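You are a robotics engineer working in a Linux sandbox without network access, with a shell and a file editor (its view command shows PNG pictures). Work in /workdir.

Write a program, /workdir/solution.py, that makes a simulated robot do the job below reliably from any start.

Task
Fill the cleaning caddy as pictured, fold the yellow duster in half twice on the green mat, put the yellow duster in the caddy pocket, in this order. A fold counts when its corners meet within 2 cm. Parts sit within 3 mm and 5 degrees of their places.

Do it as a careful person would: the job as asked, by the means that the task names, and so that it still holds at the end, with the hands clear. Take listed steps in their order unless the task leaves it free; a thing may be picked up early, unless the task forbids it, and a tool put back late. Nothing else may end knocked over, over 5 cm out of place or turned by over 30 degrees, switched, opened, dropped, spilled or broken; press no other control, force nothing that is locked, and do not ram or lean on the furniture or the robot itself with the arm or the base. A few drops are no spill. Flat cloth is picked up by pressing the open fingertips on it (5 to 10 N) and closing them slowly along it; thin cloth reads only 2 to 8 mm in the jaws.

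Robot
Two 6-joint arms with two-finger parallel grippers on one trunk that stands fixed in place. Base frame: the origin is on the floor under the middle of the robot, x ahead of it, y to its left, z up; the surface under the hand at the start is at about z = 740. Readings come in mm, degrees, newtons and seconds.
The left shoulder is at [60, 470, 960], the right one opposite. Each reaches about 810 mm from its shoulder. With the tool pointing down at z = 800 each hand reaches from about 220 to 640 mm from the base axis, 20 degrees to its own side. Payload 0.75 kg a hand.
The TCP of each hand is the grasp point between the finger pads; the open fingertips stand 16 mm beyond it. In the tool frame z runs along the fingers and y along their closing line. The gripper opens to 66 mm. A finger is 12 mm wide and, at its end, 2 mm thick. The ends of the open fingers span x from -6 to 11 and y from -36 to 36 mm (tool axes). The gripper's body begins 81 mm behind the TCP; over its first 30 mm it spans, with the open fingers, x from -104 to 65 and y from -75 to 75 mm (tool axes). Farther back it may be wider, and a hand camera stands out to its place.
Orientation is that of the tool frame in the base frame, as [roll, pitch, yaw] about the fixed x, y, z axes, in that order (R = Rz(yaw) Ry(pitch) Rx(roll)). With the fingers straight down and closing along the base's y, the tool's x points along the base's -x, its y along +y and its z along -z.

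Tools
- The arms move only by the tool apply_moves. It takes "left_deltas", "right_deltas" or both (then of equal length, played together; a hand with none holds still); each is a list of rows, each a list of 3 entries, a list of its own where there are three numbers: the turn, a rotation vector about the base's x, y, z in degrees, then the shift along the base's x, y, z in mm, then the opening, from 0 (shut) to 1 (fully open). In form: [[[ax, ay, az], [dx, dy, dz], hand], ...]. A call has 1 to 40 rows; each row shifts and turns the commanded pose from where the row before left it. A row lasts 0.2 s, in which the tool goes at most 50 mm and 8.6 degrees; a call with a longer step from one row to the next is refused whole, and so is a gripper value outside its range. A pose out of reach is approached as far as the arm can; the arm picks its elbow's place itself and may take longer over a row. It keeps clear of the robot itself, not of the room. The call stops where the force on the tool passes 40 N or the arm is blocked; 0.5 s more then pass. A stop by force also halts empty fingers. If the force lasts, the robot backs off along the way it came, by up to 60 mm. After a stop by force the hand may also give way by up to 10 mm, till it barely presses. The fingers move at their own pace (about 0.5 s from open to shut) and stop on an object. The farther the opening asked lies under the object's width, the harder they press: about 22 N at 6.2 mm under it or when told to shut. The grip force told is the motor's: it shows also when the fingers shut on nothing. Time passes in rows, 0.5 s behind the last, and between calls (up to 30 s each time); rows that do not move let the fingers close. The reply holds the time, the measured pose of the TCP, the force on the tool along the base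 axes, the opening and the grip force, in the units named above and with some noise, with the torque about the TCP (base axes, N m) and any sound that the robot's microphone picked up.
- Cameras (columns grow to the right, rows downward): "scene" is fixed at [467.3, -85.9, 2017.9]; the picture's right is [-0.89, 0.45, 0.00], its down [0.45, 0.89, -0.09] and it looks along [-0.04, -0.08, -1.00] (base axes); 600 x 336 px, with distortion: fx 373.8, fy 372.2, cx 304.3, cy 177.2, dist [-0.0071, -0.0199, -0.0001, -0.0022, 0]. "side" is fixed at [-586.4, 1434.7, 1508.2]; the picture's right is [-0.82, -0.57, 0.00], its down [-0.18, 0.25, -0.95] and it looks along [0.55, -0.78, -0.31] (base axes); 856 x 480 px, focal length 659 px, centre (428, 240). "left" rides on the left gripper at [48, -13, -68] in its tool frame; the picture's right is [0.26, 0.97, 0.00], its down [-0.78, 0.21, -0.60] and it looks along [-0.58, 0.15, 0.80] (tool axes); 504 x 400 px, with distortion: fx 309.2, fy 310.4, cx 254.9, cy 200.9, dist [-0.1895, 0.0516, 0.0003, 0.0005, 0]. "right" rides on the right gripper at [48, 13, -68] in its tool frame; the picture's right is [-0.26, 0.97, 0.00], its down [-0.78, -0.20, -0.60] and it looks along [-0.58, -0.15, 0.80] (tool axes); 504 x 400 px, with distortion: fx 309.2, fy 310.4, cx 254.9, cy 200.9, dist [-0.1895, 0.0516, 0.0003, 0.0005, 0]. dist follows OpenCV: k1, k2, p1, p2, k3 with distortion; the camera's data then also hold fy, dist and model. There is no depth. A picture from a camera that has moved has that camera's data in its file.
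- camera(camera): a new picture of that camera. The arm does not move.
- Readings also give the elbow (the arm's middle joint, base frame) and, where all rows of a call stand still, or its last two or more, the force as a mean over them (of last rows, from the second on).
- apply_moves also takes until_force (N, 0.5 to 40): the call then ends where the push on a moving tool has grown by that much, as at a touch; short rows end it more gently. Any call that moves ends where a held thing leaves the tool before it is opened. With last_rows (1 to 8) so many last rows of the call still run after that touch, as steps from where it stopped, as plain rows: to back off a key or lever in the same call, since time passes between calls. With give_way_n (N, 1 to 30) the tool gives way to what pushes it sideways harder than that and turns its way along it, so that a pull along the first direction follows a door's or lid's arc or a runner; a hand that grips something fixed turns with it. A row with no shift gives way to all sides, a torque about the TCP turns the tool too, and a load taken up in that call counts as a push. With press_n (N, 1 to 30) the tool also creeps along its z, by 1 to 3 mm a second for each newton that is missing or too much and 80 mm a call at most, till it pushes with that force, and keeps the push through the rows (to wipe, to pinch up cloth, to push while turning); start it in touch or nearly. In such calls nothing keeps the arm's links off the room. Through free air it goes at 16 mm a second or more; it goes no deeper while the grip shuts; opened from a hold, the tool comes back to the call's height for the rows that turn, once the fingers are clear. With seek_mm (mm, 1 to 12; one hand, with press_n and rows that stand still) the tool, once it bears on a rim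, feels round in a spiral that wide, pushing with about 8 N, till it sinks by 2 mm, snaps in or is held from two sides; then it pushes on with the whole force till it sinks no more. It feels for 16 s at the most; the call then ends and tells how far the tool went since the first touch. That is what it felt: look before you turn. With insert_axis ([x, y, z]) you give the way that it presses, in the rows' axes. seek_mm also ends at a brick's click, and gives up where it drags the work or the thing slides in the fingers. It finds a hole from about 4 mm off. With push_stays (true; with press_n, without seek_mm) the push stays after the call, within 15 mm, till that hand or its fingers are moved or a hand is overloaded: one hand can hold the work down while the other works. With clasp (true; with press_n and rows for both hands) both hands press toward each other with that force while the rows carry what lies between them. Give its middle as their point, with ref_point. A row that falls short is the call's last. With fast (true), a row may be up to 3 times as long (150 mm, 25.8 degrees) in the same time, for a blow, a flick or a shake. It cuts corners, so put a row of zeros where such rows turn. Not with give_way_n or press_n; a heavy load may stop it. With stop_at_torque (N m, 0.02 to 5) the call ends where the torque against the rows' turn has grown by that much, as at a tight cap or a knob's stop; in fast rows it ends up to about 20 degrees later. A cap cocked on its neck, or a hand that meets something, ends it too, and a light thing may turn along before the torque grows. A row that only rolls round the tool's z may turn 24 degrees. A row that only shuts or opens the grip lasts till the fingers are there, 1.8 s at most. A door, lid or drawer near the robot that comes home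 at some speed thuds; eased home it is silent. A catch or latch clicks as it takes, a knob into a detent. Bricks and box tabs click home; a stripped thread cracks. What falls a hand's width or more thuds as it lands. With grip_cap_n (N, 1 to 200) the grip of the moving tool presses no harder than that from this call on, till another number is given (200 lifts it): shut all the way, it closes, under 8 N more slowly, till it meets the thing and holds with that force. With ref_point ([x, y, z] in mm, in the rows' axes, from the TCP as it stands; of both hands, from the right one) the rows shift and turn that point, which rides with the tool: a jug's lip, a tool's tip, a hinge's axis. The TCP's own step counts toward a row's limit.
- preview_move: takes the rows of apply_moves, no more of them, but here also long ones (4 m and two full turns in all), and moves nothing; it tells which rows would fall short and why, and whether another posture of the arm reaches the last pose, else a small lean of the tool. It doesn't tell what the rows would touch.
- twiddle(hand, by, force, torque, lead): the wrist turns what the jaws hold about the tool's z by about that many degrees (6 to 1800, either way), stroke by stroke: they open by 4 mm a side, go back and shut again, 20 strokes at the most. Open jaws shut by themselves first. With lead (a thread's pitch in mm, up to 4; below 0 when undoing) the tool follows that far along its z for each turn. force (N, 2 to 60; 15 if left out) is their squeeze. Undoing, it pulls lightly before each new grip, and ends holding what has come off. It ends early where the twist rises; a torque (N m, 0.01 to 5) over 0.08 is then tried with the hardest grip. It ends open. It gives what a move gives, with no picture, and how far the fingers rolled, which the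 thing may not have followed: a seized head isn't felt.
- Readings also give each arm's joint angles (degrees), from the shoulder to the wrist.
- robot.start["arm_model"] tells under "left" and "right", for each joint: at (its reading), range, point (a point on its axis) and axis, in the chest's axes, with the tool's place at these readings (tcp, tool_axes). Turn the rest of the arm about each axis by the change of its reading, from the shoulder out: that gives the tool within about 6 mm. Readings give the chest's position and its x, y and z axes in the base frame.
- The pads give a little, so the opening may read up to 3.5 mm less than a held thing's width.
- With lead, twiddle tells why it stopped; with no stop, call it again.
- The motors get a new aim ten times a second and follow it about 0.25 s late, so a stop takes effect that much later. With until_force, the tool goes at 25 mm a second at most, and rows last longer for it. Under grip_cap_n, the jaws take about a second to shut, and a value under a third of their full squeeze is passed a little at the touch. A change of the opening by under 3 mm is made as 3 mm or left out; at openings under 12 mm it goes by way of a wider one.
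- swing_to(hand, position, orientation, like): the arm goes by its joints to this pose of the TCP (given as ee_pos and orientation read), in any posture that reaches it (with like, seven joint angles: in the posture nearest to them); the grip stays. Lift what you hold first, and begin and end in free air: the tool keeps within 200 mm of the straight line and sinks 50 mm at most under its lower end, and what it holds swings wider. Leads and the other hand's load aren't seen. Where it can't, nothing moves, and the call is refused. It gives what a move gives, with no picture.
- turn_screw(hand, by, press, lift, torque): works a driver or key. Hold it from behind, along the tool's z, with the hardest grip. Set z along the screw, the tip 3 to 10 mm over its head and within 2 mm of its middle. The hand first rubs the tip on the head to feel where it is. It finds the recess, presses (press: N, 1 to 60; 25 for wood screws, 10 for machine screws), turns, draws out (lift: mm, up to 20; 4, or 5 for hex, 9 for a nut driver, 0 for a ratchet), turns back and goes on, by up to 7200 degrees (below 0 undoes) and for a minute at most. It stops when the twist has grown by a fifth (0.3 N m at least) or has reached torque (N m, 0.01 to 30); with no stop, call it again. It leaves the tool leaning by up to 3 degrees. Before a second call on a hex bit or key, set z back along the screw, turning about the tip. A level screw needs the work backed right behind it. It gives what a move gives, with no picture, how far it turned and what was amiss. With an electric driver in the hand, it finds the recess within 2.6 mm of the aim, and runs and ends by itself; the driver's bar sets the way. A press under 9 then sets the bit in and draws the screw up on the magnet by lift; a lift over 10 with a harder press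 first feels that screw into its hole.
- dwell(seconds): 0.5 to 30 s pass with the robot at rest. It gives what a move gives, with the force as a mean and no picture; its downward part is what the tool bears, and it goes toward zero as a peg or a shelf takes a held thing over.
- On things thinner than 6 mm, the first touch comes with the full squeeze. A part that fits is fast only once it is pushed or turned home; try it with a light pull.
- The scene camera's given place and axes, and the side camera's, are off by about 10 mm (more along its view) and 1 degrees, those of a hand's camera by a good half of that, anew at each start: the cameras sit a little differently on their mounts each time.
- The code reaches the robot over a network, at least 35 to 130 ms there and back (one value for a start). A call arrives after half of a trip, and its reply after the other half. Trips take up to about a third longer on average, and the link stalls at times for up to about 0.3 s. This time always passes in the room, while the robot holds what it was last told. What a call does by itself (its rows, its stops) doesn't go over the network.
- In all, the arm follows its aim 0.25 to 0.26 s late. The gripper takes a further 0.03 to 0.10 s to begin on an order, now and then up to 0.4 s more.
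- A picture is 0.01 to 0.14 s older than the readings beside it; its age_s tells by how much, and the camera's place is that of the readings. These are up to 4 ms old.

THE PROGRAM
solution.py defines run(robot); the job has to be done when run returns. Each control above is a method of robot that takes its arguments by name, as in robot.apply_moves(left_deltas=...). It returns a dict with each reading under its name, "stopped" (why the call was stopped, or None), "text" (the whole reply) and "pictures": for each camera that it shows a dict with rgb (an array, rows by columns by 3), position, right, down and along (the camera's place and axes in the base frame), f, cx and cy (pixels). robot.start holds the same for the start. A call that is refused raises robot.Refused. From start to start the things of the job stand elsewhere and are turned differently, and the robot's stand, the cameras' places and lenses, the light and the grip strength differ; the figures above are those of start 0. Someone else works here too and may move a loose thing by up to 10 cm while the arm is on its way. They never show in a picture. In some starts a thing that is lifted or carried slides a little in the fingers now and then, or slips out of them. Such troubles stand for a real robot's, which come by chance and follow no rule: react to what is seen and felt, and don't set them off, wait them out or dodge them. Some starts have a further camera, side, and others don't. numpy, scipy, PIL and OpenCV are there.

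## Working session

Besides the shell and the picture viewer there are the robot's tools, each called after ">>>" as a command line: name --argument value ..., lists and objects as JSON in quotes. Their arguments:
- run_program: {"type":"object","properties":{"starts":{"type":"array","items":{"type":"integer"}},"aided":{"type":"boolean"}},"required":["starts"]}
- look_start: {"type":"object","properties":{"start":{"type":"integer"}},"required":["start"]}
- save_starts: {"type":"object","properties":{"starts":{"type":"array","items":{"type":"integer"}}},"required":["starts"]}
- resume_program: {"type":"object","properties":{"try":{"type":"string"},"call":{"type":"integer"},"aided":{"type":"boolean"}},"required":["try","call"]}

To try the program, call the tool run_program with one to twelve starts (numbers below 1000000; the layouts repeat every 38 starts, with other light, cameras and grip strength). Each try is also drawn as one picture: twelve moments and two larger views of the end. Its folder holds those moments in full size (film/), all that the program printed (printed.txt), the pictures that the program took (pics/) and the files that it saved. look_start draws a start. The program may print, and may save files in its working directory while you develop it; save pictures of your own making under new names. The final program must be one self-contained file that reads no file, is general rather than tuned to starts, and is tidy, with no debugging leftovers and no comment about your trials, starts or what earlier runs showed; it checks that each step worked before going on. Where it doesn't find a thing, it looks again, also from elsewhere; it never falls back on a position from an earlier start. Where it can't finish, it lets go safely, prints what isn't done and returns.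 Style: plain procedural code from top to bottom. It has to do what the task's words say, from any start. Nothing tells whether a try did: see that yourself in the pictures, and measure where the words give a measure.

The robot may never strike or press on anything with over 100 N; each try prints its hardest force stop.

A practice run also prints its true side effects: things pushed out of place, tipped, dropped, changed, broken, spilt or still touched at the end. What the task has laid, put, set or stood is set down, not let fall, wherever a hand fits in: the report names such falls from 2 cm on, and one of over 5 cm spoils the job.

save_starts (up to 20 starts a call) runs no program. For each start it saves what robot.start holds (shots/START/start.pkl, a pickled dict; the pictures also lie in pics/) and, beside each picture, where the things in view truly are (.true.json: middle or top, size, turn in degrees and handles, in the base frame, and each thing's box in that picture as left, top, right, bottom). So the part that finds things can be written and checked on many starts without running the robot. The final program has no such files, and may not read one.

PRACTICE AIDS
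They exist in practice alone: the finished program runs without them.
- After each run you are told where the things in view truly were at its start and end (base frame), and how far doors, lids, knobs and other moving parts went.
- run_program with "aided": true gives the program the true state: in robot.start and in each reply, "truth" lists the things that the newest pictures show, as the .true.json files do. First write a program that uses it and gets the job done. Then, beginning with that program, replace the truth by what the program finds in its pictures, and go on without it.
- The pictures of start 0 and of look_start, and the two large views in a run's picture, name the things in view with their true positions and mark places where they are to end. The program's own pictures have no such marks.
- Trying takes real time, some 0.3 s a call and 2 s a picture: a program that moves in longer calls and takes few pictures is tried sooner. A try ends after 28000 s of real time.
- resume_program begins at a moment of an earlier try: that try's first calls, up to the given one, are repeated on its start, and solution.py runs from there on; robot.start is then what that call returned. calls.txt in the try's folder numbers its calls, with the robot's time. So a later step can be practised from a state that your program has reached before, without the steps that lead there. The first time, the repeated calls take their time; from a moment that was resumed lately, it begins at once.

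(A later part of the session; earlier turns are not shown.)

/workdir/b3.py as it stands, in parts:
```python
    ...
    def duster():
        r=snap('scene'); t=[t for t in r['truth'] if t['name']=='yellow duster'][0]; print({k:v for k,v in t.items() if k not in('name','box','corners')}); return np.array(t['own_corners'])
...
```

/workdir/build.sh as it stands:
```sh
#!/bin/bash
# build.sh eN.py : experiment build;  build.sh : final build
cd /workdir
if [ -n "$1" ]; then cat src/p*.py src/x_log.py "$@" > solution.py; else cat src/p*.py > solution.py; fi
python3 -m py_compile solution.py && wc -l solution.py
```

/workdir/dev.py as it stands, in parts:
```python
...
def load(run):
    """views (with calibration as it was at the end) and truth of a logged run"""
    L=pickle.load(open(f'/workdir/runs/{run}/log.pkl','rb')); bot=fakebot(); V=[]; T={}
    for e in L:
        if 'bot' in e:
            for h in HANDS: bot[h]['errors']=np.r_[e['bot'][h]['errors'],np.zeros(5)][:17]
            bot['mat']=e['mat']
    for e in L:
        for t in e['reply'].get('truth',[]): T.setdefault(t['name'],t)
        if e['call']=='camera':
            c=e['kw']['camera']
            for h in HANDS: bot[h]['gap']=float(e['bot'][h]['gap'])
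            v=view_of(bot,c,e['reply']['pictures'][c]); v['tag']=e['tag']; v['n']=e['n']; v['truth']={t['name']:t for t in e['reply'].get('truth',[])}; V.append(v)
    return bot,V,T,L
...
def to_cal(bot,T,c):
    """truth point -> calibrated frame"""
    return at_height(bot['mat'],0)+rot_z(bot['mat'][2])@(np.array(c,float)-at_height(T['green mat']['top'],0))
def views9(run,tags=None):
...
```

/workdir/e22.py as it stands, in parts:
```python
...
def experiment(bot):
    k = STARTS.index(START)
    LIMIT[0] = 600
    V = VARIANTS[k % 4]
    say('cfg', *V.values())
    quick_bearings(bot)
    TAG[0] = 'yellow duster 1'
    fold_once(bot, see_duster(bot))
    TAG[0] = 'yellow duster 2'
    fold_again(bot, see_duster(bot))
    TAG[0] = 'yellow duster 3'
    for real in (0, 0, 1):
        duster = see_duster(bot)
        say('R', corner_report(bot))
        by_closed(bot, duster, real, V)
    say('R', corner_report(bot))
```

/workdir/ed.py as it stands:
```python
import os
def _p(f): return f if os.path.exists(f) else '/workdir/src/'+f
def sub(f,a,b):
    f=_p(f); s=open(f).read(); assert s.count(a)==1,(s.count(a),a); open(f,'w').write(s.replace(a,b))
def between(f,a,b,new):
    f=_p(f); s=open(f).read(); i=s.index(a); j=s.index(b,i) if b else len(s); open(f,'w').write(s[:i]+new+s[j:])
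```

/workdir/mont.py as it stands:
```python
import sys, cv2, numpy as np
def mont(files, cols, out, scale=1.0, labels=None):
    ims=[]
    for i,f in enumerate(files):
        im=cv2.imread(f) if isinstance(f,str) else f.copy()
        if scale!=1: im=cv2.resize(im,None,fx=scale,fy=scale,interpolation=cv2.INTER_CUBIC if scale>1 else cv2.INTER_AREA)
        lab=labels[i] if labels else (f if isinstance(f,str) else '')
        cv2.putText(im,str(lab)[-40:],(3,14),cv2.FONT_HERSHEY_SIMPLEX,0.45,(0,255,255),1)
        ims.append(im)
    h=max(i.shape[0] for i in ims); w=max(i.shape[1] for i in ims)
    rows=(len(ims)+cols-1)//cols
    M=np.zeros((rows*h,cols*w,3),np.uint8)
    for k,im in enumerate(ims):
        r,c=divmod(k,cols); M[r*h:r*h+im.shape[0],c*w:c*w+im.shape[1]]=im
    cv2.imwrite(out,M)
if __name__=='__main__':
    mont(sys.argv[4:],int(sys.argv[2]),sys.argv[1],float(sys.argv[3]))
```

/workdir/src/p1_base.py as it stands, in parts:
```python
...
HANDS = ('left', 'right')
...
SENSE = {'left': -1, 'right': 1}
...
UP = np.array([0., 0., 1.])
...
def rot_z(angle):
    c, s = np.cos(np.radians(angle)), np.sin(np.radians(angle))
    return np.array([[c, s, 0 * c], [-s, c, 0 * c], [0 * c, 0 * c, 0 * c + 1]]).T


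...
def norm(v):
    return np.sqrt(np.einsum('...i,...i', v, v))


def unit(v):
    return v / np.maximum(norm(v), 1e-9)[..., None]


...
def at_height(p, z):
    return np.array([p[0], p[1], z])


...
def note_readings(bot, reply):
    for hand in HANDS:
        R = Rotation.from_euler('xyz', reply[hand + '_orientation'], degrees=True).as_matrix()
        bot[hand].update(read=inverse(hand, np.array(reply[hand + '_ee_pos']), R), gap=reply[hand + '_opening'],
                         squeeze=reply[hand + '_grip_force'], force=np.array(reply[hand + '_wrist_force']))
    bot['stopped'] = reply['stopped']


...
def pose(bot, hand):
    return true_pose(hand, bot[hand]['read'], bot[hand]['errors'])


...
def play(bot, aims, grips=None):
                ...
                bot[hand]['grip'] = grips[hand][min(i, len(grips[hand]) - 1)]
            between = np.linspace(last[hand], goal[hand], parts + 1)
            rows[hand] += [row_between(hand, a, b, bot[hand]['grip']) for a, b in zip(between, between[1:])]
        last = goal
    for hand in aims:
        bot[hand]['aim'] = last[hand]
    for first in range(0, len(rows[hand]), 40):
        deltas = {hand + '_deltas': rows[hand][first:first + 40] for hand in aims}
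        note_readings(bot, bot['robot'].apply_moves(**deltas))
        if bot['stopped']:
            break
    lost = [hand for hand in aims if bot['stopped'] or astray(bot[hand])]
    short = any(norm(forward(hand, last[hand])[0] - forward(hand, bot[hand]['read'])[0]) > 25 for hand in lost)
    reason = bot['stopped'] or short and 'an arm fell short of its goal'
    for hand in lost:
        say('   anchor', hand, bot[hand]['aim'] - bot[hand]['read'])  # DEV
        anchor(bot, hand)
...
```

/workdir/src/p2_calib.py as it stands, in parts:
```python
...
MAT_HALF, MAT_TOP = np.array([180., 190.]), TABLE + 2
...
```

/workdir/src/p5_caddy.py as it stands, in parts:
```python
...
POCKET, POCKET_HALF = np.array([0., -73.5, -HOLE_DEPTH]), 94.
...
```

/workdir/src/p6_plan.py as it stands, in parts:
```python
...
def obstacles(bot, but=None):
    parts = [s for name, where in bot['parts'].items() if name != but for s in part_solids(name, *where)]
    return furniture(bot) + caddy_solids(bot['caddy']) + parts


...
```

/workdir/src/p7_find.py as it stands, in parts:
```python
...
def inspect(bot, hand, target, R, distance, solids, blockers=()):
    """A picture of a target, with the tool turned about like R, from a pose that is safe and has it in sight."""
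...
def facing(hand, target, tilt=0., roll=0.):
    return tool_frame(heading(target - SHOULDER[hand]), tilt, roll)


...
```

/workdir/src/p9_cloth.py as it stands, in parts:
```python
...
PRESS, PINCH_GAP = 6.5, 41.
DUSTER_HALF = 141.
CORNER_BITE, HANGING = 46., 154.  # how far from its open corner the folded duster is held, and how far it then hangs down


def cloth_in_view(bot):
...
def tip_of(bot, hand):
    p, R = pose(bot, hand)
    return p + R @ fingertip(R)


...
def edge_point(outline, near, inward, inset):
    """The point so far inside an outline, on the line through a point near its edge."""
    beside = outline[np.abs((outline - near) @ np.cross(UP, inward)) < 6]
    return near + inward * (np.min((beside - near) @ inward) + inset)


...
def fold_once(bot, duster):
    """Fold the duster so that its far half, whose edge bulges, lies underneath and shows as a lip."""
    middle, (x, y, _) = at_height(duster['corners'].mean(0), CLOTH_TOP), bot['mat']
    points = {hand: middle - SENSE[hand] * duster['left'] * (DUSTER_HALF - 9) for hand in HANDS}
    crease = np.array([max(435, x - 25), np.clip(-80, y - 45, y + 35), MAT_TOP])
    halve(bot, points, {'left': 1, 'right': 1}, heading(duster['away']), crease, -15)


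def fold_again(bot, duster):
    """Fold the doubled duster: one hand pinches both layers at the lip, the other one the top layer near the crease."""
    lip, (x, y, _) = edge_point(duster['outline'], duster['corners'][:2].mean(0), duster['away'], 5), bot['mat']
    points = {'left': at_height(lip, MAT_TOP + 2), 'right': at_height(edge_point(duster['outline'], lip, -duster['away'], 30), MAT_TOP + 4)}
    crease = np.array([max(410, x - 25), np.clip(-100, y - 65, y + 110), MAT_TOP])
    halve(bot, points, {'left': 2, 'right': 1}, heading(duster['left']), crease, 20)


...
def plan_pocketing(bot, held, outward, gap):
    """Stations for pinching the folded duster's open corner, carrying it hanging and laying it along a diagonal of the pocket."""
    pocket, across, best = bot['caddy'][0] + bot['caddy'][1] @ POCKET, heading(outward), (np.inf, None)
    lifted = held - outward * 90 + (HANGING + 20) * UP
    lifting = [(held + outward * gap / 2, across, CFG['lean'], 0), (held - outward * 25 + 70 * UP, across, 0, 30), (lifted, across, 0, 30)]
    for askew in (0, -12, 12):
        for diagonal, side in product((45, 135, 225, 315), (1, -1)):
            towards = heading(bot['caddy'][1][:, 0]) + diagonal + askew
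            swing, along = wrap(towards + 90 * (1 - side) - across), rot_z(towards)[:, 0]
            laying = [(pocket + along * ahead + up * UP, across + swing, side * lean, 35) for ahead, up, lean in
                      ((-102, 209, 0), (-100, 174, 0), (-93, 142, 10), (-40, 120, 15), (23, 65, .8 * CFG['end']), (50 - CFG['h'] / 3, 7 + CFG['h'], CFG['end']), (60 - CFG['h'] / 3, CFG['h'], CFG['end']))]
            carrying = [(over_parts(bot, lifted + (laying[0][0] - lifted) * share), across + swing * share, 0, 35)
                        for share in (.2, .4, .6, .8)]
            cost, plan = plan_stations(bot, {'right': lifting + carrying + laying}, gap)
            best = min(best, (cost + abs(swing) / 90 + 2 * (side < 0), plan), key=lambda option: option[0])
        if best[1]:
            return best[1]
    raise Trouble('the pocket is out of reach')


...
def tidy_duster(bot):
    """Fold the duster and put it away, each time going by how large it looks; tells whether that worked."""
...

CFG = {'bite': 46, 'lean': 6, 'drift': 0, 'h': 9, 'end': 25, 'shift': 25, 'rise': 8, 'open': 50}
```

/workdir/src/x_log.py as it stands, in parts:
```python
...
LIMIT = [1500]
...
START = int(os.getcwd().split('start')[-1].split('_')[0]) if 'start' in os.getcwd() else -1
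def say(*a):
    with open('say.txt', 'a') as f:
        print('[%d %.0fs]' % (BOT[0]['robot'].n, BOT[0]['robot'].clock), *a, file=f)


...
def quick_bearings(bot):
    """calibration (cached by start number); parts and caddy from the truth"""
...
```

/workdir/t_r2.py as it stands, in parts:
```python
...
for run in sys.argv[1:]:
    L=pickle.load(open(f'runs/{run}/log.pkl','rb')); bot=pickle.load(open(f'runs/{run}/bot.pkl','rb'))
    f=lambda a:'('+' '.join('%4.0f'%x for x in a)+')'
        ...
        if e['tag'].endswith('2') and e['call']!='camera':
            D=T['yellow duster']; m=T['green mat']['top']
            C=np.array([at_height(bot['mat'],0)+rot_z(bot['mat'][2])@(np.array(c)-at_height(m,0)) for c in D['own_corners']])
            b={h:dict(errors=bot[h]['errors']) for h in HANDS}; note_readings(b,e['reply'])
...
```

```bash
cd /workdir; cat > t_r2s.py <<'EOF'
"""one line per fold 2"""
from dev import *
import glob
rows=[]
for r in sys.argv[1:]:
  for run in sorted(glob.glob(f'runs/{r}_*')):
    L=pickle.load(open(f'{run}/log.pkl','rb')); bot=pickle.load(open(f'{run}/bot.pkl','rb'))
    T={}; S=[]
    for e in L:
        T.update({t['name']:t for t in e['reply'].get('truth',[])})
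        if e['tag'].endswith('duster 2') and e['call']=='apply_moves':
            D=T['yellow duster']; m=T['green mat']['top']
            C=np.array([at_height(bot['mat'],0)+rot_z(bot['mat'][2])@(np.array(c)-at_height(m,0)) for c in D['own_corners']])
            b={h:dict(errors=bot[h]['errors']) for h in HANDS}; note_readings(b,e['reply'])
            l,r_=tip_of(b,'left'),tip_of(b,'right')
            ax=unit(at_height(r_-l,0)); F=np.c_[ax,np.cross(UP,ax),UP]
            S.append((((C[[0,3,2,1]]-at_height(l,742))@F),l[2]-742,r_[2]-742,b['left']['gap'],b['right']['gap'],norm((r_-l)[:2])))
    hang=[i for i,s in enumerate(S) if s[1]>120 and s[3]<9 and s[4]<9]
    if not hang: continue
    i=hang[0]; pre=[s for s in S[:i] if s[3]>38 and s[1]<15]
    if not pre: continue
    pre=pre[-1]; end=S[min(i+3,len(S)-1)][0]; w=max(norm(a-b) for a in end for b in end)
    f=lambda a:' '.join('%3.0f'%x for x in a)
    rows.append((w,'%s w%2.0f pre[%s] pin[%s] z%.0f,%.0f g%.1f %.1f hang[%s] g%.1f %.1f d%3.0f>%3.0f end[%s|%s]'%(run[6:].replace('start',''),w,f(pre[0][:,0]),f(S[i-1][0][:,0]),S[i-1][1],S[i-1][2],S[i-1][3],S[i-1][4],f(S[i][0][:,0]),S[i][3],S[i][4],S[i-1][5],S[i][5],f(end[:3,0]-end[3,0]),f(end[:3,1]-end[3,1]))))
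for w,s in sorted(rows): print(s)
EOF
python3 t_r2s.py 035 036 037
```

```text
36_7 w11 pre[  2   8   4   2] pin[ -1   4  -0   0] z4,1 g3.3 2.0 hang[  5   6   4   9] g3.1 1.8 d104>106 end[ -6   1  -2|  4   1  -6]
35_4 w11 pre[ -1   8   6   4] pin[ -3   2   2   1] z3,2 g5.3 1.9 hang[  1   7   6   5] g4.8 1.9 d105>105 end[  0  10   3|  3  -2  -6]
36_20 w11 pre[ -3   6  -1  -4] pin[ -6   1  -3  -3] z3,1 g6.7 2.0 hang[  1   3   3   2] g5.8 2.0 d102>103 end[  2  10   3|  2  -2  -6]
37_2 w12 pre[ -3   9   3   1] pin[ -4   3  -2  -1] z3,1 g3.1 2.0 hang[ -2   1   2   2] g2.9 1.8 d105>105 end[ -3   6   1|  6   2  -4]
36_4 w12 pre[ -2   5   5   2] pin[ -3   1  -1  -1] z3,1 g3.4 1.9 hang[  1   0   3   3] g2.9 1.9 d105>107 end[ -2   3   0|  6   1  -5]
35_7 w12 pre[ -2   7   4   4] pin[ -0   5  -1   0] z4,2 g6.2 1.8 hang[ -1   4   4   8] g5.5 1.8 d106>107 end[ -6   6  -1|  2  -2  -7]
36_14 w12 pre[  2   9   3   1] pin[ -4   1  -2  -0] z2,1 g2.8 1.8 hang[ -3  -1   0   2] g2.8 1.8 d106>107 end[ -4   4  -2|  5  -0  -7]
37_20 w12 pre[ -3   5  -2  -4] pin[ -8  -2  -0   0] z3,1 g6.1 2.0 hang[  2   3   3   4] g5.6 2.0 d102>104 end[ -3   9   1|  2  -3  -7]
36_16 w12 pre[ -3   6   2   1] pin[ -6   0   2   4] z3,1 g4.8 1.7 hang[ -0   4   6   8] g4.2 1.7 d105>106 end[ -6   3  -0|  8   3  -3]
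36_19 w13 pre[ -4   9  -1  -3] pin[ -9   0  -2  -2] z2,1 g3.4 1.9 hang[ -1   0   1   3] g3.2 1.8 d105>107 end[ -4   6   0|  9   2  -3]
36_22 w13 pre[ -4   4   6   2] pin[ -6  -1  -0  -1] z3,1 g3.5 1.9 hang[ -1   1   2   3] g3.4 1.9 d105>106 end[ -2   5   2|  7   2  -5]
36_15 w13 pre[ -2   8   1   1] pin[ -5   1  -2   1] z2,1 g3.1 1.8 hang[ -3  -0  -2   1] g3.1 1.8 d105>107 end[ -3   4  -2|  6  -2  -7]
35_12 w13 pre[ -1   6   0  -1] pin[ -7  -2  -0  -0] z3,1 g3.6 2.0 hang[ -4  -0   2   1] g3.6 2.0 d102>103 end[ -3   9  -1|  7   2  -4]
35_9 w13 pre[ -0  10  -2  -3] pin[ -5   3  -3  -3] z2,2 g6.4 1.9 hang[ -8  -2  -2   0] g5.8 1.9 d106>106 end[ -3   8   2|  4  -1  -7]
35_13 w13 pre[  2  10   1   1] pin[ -3   3  -2   0] z3,1 g3.1 1.9 hang[ -1   4   1   3] g2.6 1.9 d103>104 end[ -5   5  -2|  5  -1  -7]
37_4 w13 pre[ -1   7   3   1] pin[ -3   2  -3  -2] z3,1 g3.4 1.9 hang[  0   1   2   4] g2.9 1.9 d105>108 end[ -3   7  -0|  6   2  -6]
37_13 w14 pre[ -1   8   2   1] pin[ -4   2  -1   1] z2,1 g3.1 1.9 hang[ -1   5   4   5] g2.7 1.9 d104>105 end[ -5   7  -0|  6  -2  -6]
37_15 w15 pre[ -1   8   3   1] pin[ -4   2   0   1] z2,1 g3.1 1.8 hang[ -3   1   4   2] g3.1 1.8 d105>107 end[ -4   7   3|  6  -1  -7]
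35_20 w15 pre[ -5   8   3   1] pin[ -7   2  -1  -2] z3,1 g6.5 2.0 hang[ -2   4   7   5] g3.4 2.0 d104>105 end[ -6   6   2|  6  -0  -6]
37_0 w15 pre[ -6  11   1   0] pin[ -8   4  -3  -2] z4,2 g3.8 3.4 hang[ -2   6   2   3] g3.8 1.9 d104>106 end[ -9   6  -2|  3  -2  -7]
36_1 w15 pre[ -1  10   0  -1] pin[ -4   4  -3  -1] z3,1 g3.6 3.6 hang[  5  11   7   9] g3.4 2.0 d104>107 end[ -5   9  -1|  6   0  -6]
35_1 w15 pre[ -3  10  -1  -2] pin[ -9   1  -2  -3] z3,1 g3.9 2.0 hang[  4   9   4   6] g3.6 2.0 d103>106 end[ -4  10  -1|  7   1  -5]
35_15 w15 pre[ -8   4   6  -0] pin[-12  -5  -1  -3] z2,1 g3.4 1.8 hang[ -8  -3   2   1] g3.1 1.8 d101>104 end[ -8   4   2|  5  -0  -6]
36_9 w15 pre[ -3   6   2  -0] pin[ -5   0  -0   1] z2,2 g3.5 1.9 hang[ -2   2   2   2] g3.5 1.9 d105>107 end[ -4   9   0|  6  -1  -9]
37_9 w16 pre[ -0   6   3   3] pin[ -4   0  -2  -2] z2,2 g3.5 1.9 hang[ -0   3   2   6] g3.5 1.9 d102>106 end[ -4   8  -1|  6  -3  -7]
37_19 w16 pre[ -2  17  -4  -6] pin[ -6   8  -3  -4] z2,1 g3.4 3.2 hang[ -4   5   3   4] g3.4 1.9 d104>106 end[ -6   8   1|  9   0  -5]
36_0 w20 pre[  1  14  -5  -6] pin[ -4   4  -3  -3] z3,2 g6.1 4.9 hang[ -5   3   2   3] g3.4 1.9 d106>105 end[-11   6  -1|  7  -3  -7]
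35_8 w22 pre[ -2   8   2  -1] pin[-17  -1   5   5] z3,3 g2.9 4.2 hang[-13  -1   4  -2] g2.6 3.9 d106>107 end[-15   1   2| 13   2  -2]
37_1 w22 pre[ -4  13   3   2] pin[ -5   4  -2  -1] z3,1 g3.6 3.4 hang[  1   9   3   7] g3.6 2.0 d105>106 end[-11   9  -1| 11   0  -5]
37_22 w23 pre[ -4   3   6   0] pin[ -2   3  -1  -5] z3,0 g6.1 3.0 hang[  8  24  19  15] g3.0 2.7 d103>104 end[  7  22   5|  6   4  -5]
37_7 w24 pre[ -4   5   5   4] pin[ -4   3  -1  -2] z4,1 g3.3 2.4 hang[  3  19  12  11] g3.1 2.4 d103>104 end[  2  23   2| 14   2  -4]
37_16 w26 pre[ -4  15  -7  -8] pin[ -0  16  -8  -8] z3,1 g4.8 5.6 hang[  0  20  11  14] g4.2 2.2 d103>104 end[  3  25   2| 13   6  -2]
```

```bash
cd /workdir; cat > t_r3s.py <<'EOF'
"""one line per corner pinch"""
from dev import *
import glob
rows=[]
for r in sys.argv[1:]:
  for run in sorted(glob.glob(f'runs/{r}_*')):
    L=pickle.load(open(f'{run}/log.pkl','rb')); bot=pickle.load(open(f'{run}/bot.pkl','rb'))
    T={}; S=[]
    for e in L:
        T.update({t['name']:t for t in e['reply'].get('truth',[])})
        if e['tag'].endswith('3') and e['call']=='apply_moves':
            D=T['yellow duster']; m=T['green mat']['top']
            C=np.array([at_height(bot['mat'],0)+rot_z(bot['mat'][2])@(np.array(c)-at_height(m,0)) for c in D['own_corners']])
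            b={h:dict(errors=bot[h]['errors']) for h in HANDS}; note_readings(b,e['reply'])
            p,R=pose(b,'right'); tip=tip_of(b,'right')
            ax=unit(at_height(R[:,1],0)); ax=ax*np.sign(ax@(np.mean(D['own_corners'],0)-np.array(D['centre']))); F=np.c_[ax,np.cross(UP,ax),UP]
            S.append(((C[[0,3,2,1]]-at_height(tip,742))@F,tip[2]-742,b['right']['gap'],np.degrees(np.arcsin(-R[:,2]@ax)),np.degrees(np.arcsin(R[:,2]@F[:,1])),b['right']['force'][2]))
    k=0
    for i in range(1,len(S)-1):
        if S[i-1][2]>30 and S[i-1][1]<15 and S[i][2]<30:
            j=next((j for j in range(i,len(S)) if S[j][1]>40),None)
            if j is None: continue
            k+=1; pre,cl,up=S[i-1],S[j-1],S[j]; f=lambda a:' '.join('%3.0f'%x for x in a)
            miss=up[0][:,2].min()<up[1]-25
            if k==1: rows.append((miss,'%s %s g%.0f pre[%s|%s] l%.1f t%.0f> z%.1f l%.1f g%.1f x[%s] z[%s]'%('MISS' if miss else '  ok',run[6:].replace('start',''),pre[2],f(pre[0][:,0]),f(pre[0][:2,1]),pre[3],pre[4],cl[1],cl[3],cl[2],f(cl[0][:2,0]),f(cl[0][:,2]))))
for w,s in sorted(rows): print(s)
EOF
python3 t_r3s.py 033 034 035 036
```

```text
  ok 33_100 g55 pre[ 21  15  20  17|-11   5] l6.1 t0> z3.6 l6.3 g3.7 x[  3   1] z[ 12   5  11  20]
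  ok 33_101 g55 pre[ 17  15  21  20| -7   2] l6.0 t-0> z2.9 l6.0 g4.6 x[  3   2] z[  9   3  10  11]
  ok 33_24 g46 pre[ 15  12  17  15| -8   1] l7.6 t0> z3.6 l7.3 g4.4 x[  2   2] z[  8   9  22  31]
  ok 33_25 g46 pre[ 16  10  13  15| -6   6] l7.5 t-0> z2.5 l7.3 g4.8 x[  1   1] z[  8   8  18  21]
  ok 33_6 g46 pre[ 16  10   9   7|-10   4] l7.4 t-0> z3.5 l7.4 g4.1 x[  0   1] z[  8  11  21  28]
  ok 33_82 g55 pre[ 25  20  17  18| -8   6] l6.4 t-0> z2.4 l6.0 g4.6 x[  3   2] z[ 12   4  23  18]
  ok 34_0 g56 pre[ 20  14  23  18| -9   4] l6.1 t-0> z3.7 l5.8 g3.4 x[  2   1] z[  8   3  10  18]
  ok 34_10 g64 pre[ 24  17  23  23|-12   6] l6.0 t-0> z2.8 l10.8 g3.6 x[  4   2] z[ 11   3   9  16]
  ok 34_11 g64 pre[ 19  18  27  22| -8  -2] l6.0 t-0> z2.2 l11.0 g4.1 x[  2   1] z[  7   5   9  23]
  ok 34_2 g56 pre[ 22  18  22  21|-12   2] l5.9 t0> z2.6 l16.8 g4.2 x[  3   0] z[ 10   3  10  15]
  ok 34_26 g56 pre[ 18  14  20  16|-10   0] l6.0 t-0> z2.9 l16.8 g4.5 x[  4   2] z[ 10   4   9  37]
  ok 34_28 g56 pre[ 12   9  22  16|-11   5] l6.0 t-0> z3.3 l16.9 g4.1 x[  3   3] z[  8   8  10  18]
  ok 34_33 g64 pre[ 20  17  25  18|-10   1] l5.7 t-0> z2.6 l10.7 g4.4 x[  2   1] z[ 10   4  10  19]
  ok 34_5 g56 pre[ 24  20  20  20| -8   7] l5.9 t0> z2.6 l17.0 g5.0 x[  4   2] z[ 10   2   6  31]
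  ok 35_1 g56 pre[ 17  11  22  18|-10   4] l4.3 t-0> z4.0 l4.0 g4.2 x[  3   3] z[ 11   4  10  27]
  ok 35_12 g56 pre[ 16  11  22  19| -7   5] l5.6 t-0> z3.2 l5.9 g3.4 x[  2   1] z[  9  13  30  40]
  ok 35_13 g56 pre[ 18  14  23  17| -7   4] l4.2 t-0> z2.3 l3.7 g4.2 x[  2   1] z[ 10   5  15  35]
  ok 35_15 g56 pre[ 22  17  22  19| -8   3] l6.1 t0> z2.8 l6.0 g3.4 x[  2   1] z[ 12   5  10  12]
  ok 35_4 g56 pre[ 15  11  19  17| -8   3] l5.0 t-0> z3.1 l4.9 g4.3 x[  1  -0] z[  9   4  11  39]
  ok 35_7 g56 pre[ 19  14  22  16| -6   5] l6.1 t-0> z2.6 l6.1 g4.4 x[  1   0] z[  8   3  11  19]
  ok 35_8 g56 pre[ 24  20  22  22|-10   9] l4.1 t-0> z4.7 l4.0 g3.9 x[ -1  -0] z[  4   7  35  43]
  ok 35_9 g56 pre[ 19  15  23  20|-10   2] l4.9 t0> z3.4 l4.9 g4.2 x[  1   0] z[ 11   4  10  18]
  ok 36_0 g56 pre[ 21  15  23  17|-14   6] l5.1 t1> z4.0 l5.0 g4.2 x[  2   1] z[ 10   4  11  24]
  ok 36_1 g56 pre[ 18  12  23  18|-10   3] l5.1 t-0> z3.2 l4.9 g3.4 x[  4   2] z[ 11   3   9  23]
  ok 36_14 g56 pre[ 15  13  21  15| -8   1] l4.8 t-0> z2.4 l4.9 g4.2 x[  3   2] z[  9   4   9  21]
  ok 36_15 g56 pre[ 14  14  21  15| -9   0] l4.7 t-0> z2.9 l4.7 g3.9 x[  2   1] z[ 12   5  13  36]
  ok 36_19 g56 pre[ 16  14  22  19|-10   2] l5.1 t0> z2.3 l4.9 g4.0 x[  2   1] z[ 10   3   9  21]
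  ok 36_20 g56 pre[ 15  12  20  18| -4   4] l4.9 t-0> z2.6 l4.6 g4.7 x[  3   2] z[  9   3  10  17]
  ok 36_22 g56 pre[ 16  15  22  20|-10  -2] l5.1 t-0> z2.5 l4.8 g4.2 x[  1  -0] z[ 11   7  12  16]
  ok 36_4 g56 pre[ 15  14  21  17|-10  -2] l5.2 t0> z2.3 l4.9 g4.3 x[  1   1] z[  9   5   8  23]
  ok 36_7 g56 pre[ 17  15  21  16| -9  -2] l5.0 t-0> z2.4 l4.8 g4.4 x[  1   1] z[ 10   6  11  37]
MISS 33_120 g46 pre[ 16  14  14  10|-11   3] l11.2 t0> z2.2 l11.1 g4.4 x[ 14   1] z[  1   6  11  18]
MISS 33_138 g46 pre[ 14  11  18  13|-12   1] l11.3 t0> z2.8 l11.1 g2.7 x[ 16   0] z[  1   2   9  20]
MISS 33_139 g46 pre[ 14  14  15  13|-10   3] l11.1 t-0> z2.7 l11.0 g2.0 x[ 15   1] z[  1   2   9  21]
MISS 33_44 g38 pre[  8   4  12  12|-10   2] l7.7 t0> z2.6 l7.6 g5.3 x[ 21   3] z[  1   4  13  22]
MISS 33_62 g38 pre[ 13   9   9  11|-12   1] l7.6 t-0> z2.8 l7.5 g4.6 x[ 21   1] z[  1   7  15  17]
MISS 33_63 g38 pre[  6   9  11  11|-12  -2] l7.3 t0> z3.2 l7.4 g3.0 x[ 19   1] z[  1   3  18  28]
MISS 34_18 g64 pre[ 23  20  27  23|-13   1] l5.8 t0> z2.7 l10.9 g4.5 x[  3   1] z[  6   4   9  11]
MISS 35_20 g56 pre[ 18  12  19  17|-10   3] l5.1 t0> z2.9 l5.0 g4.0 x[  4   1] z[ 11   4  10  17]
MISS 36_16 g56 pre[ 19  15  22  19| -9  -0] l4.3 t30> z1.7 l4.1 g7.3 x[  8   3] z[  9   4  11  28]
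MISS 36_9 g56 pre[ 17  11  23  17|-11   3] l5.1 t-0> z3.4 l5.1 g3.8 x[  8   0] z[ 12   3   8  24]
```

```bash
cd /workdir; cp -r src src_bak_ctx8; python3 - <<'EOF'
from ed import *
f='src/p9_cloth.py'
sub(f,"""    points = {hand: middle - SENSE[hand] * duster['left'] * (DUSTER_HALF - 9) for hand in HANDS}
""","""    points = {hand: middle - SENSE[hand] * duster['left'] * (DUSTER_HALF - 9) - duster['away'] * FIRST_BIAS[hand] for hand in HANDS}
""")
sub(f,"""    lip, (x, y, _) = edge_point(duster['outline'], duster['corners'][:2].mean(0), duster['away'], 5), bot['mat']
    points = {'left': at_height(lip, MAT_TOP + 2), 'right': at_height(edge_point(duster['outline'], lip, -duster['away'], 30), MAT_TOP + 4)}
""","""    middle, (x, y, _) = duster['corners'][:2].mean(0), bot['mat']
    points = {hand: at_height(edge_point(duster['outline'], middle - duster['left'] * SECOND_BIAS[hand], inward, inset), MAT_TOP + up)
              for hand, inward, inset, up in (('left', duster['away'], 10, 2), ('right', -duster['away'], 30, 4))}
""")
sub(f,"DUSTER_HALF = 141.\n","""DUSTER_HALF = 141.
# A crease takes up more of the outer layer than of the inner one, so each hand pinches a little off the middle.
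FIRST_BIAS, SECOND_BIAS = {'left': 4.5, 'right': 1.}, {'left': 4., 'right': 4.7}
""")
sub(f,"product((45, 135, 225, 315), (1, -1))","product((45, 135, 225, 315), (CFG['side'],))")
sub(f," + 2 * (side < 0)","")
sub(f,"'open': 50}","'open': 50, 'side': 1}")
EOF
cat > e23.py <<'EOF'
STARTS = [1, 4, 19, 20, 22, 7, 9, 13, 15, 16, 0, 2]
VARIANTS = [dict(side=1, h=42, end=25, shift=25, rise=0, open=66), dict(side=-1, h=10, end=25, shift=15, rise=0, open=66),
            dict(side=-1, h=32, end=25, shift=15, rise=0, open=66)]


def experiment(bot):
    k = STARTS.index(START)
    LIMIT[0] = 300
    CFG.update(VARIANTS[k % 3], lean=5)
    say('cfg', CFG['side'], CFG['h'])
    quick_bearings(bot)
    if tidy_duster(bot):
        pocket = bot['caddy'][0] + bot['caddy'][1] @ POCKET
        inspect(bot, 'right', pocket + 70 * bot['laid'][1], facing('right', pocket), 150, obstacles(bot))
EOF
./build.sh e23.py
```

```text
2116 solution.py
```

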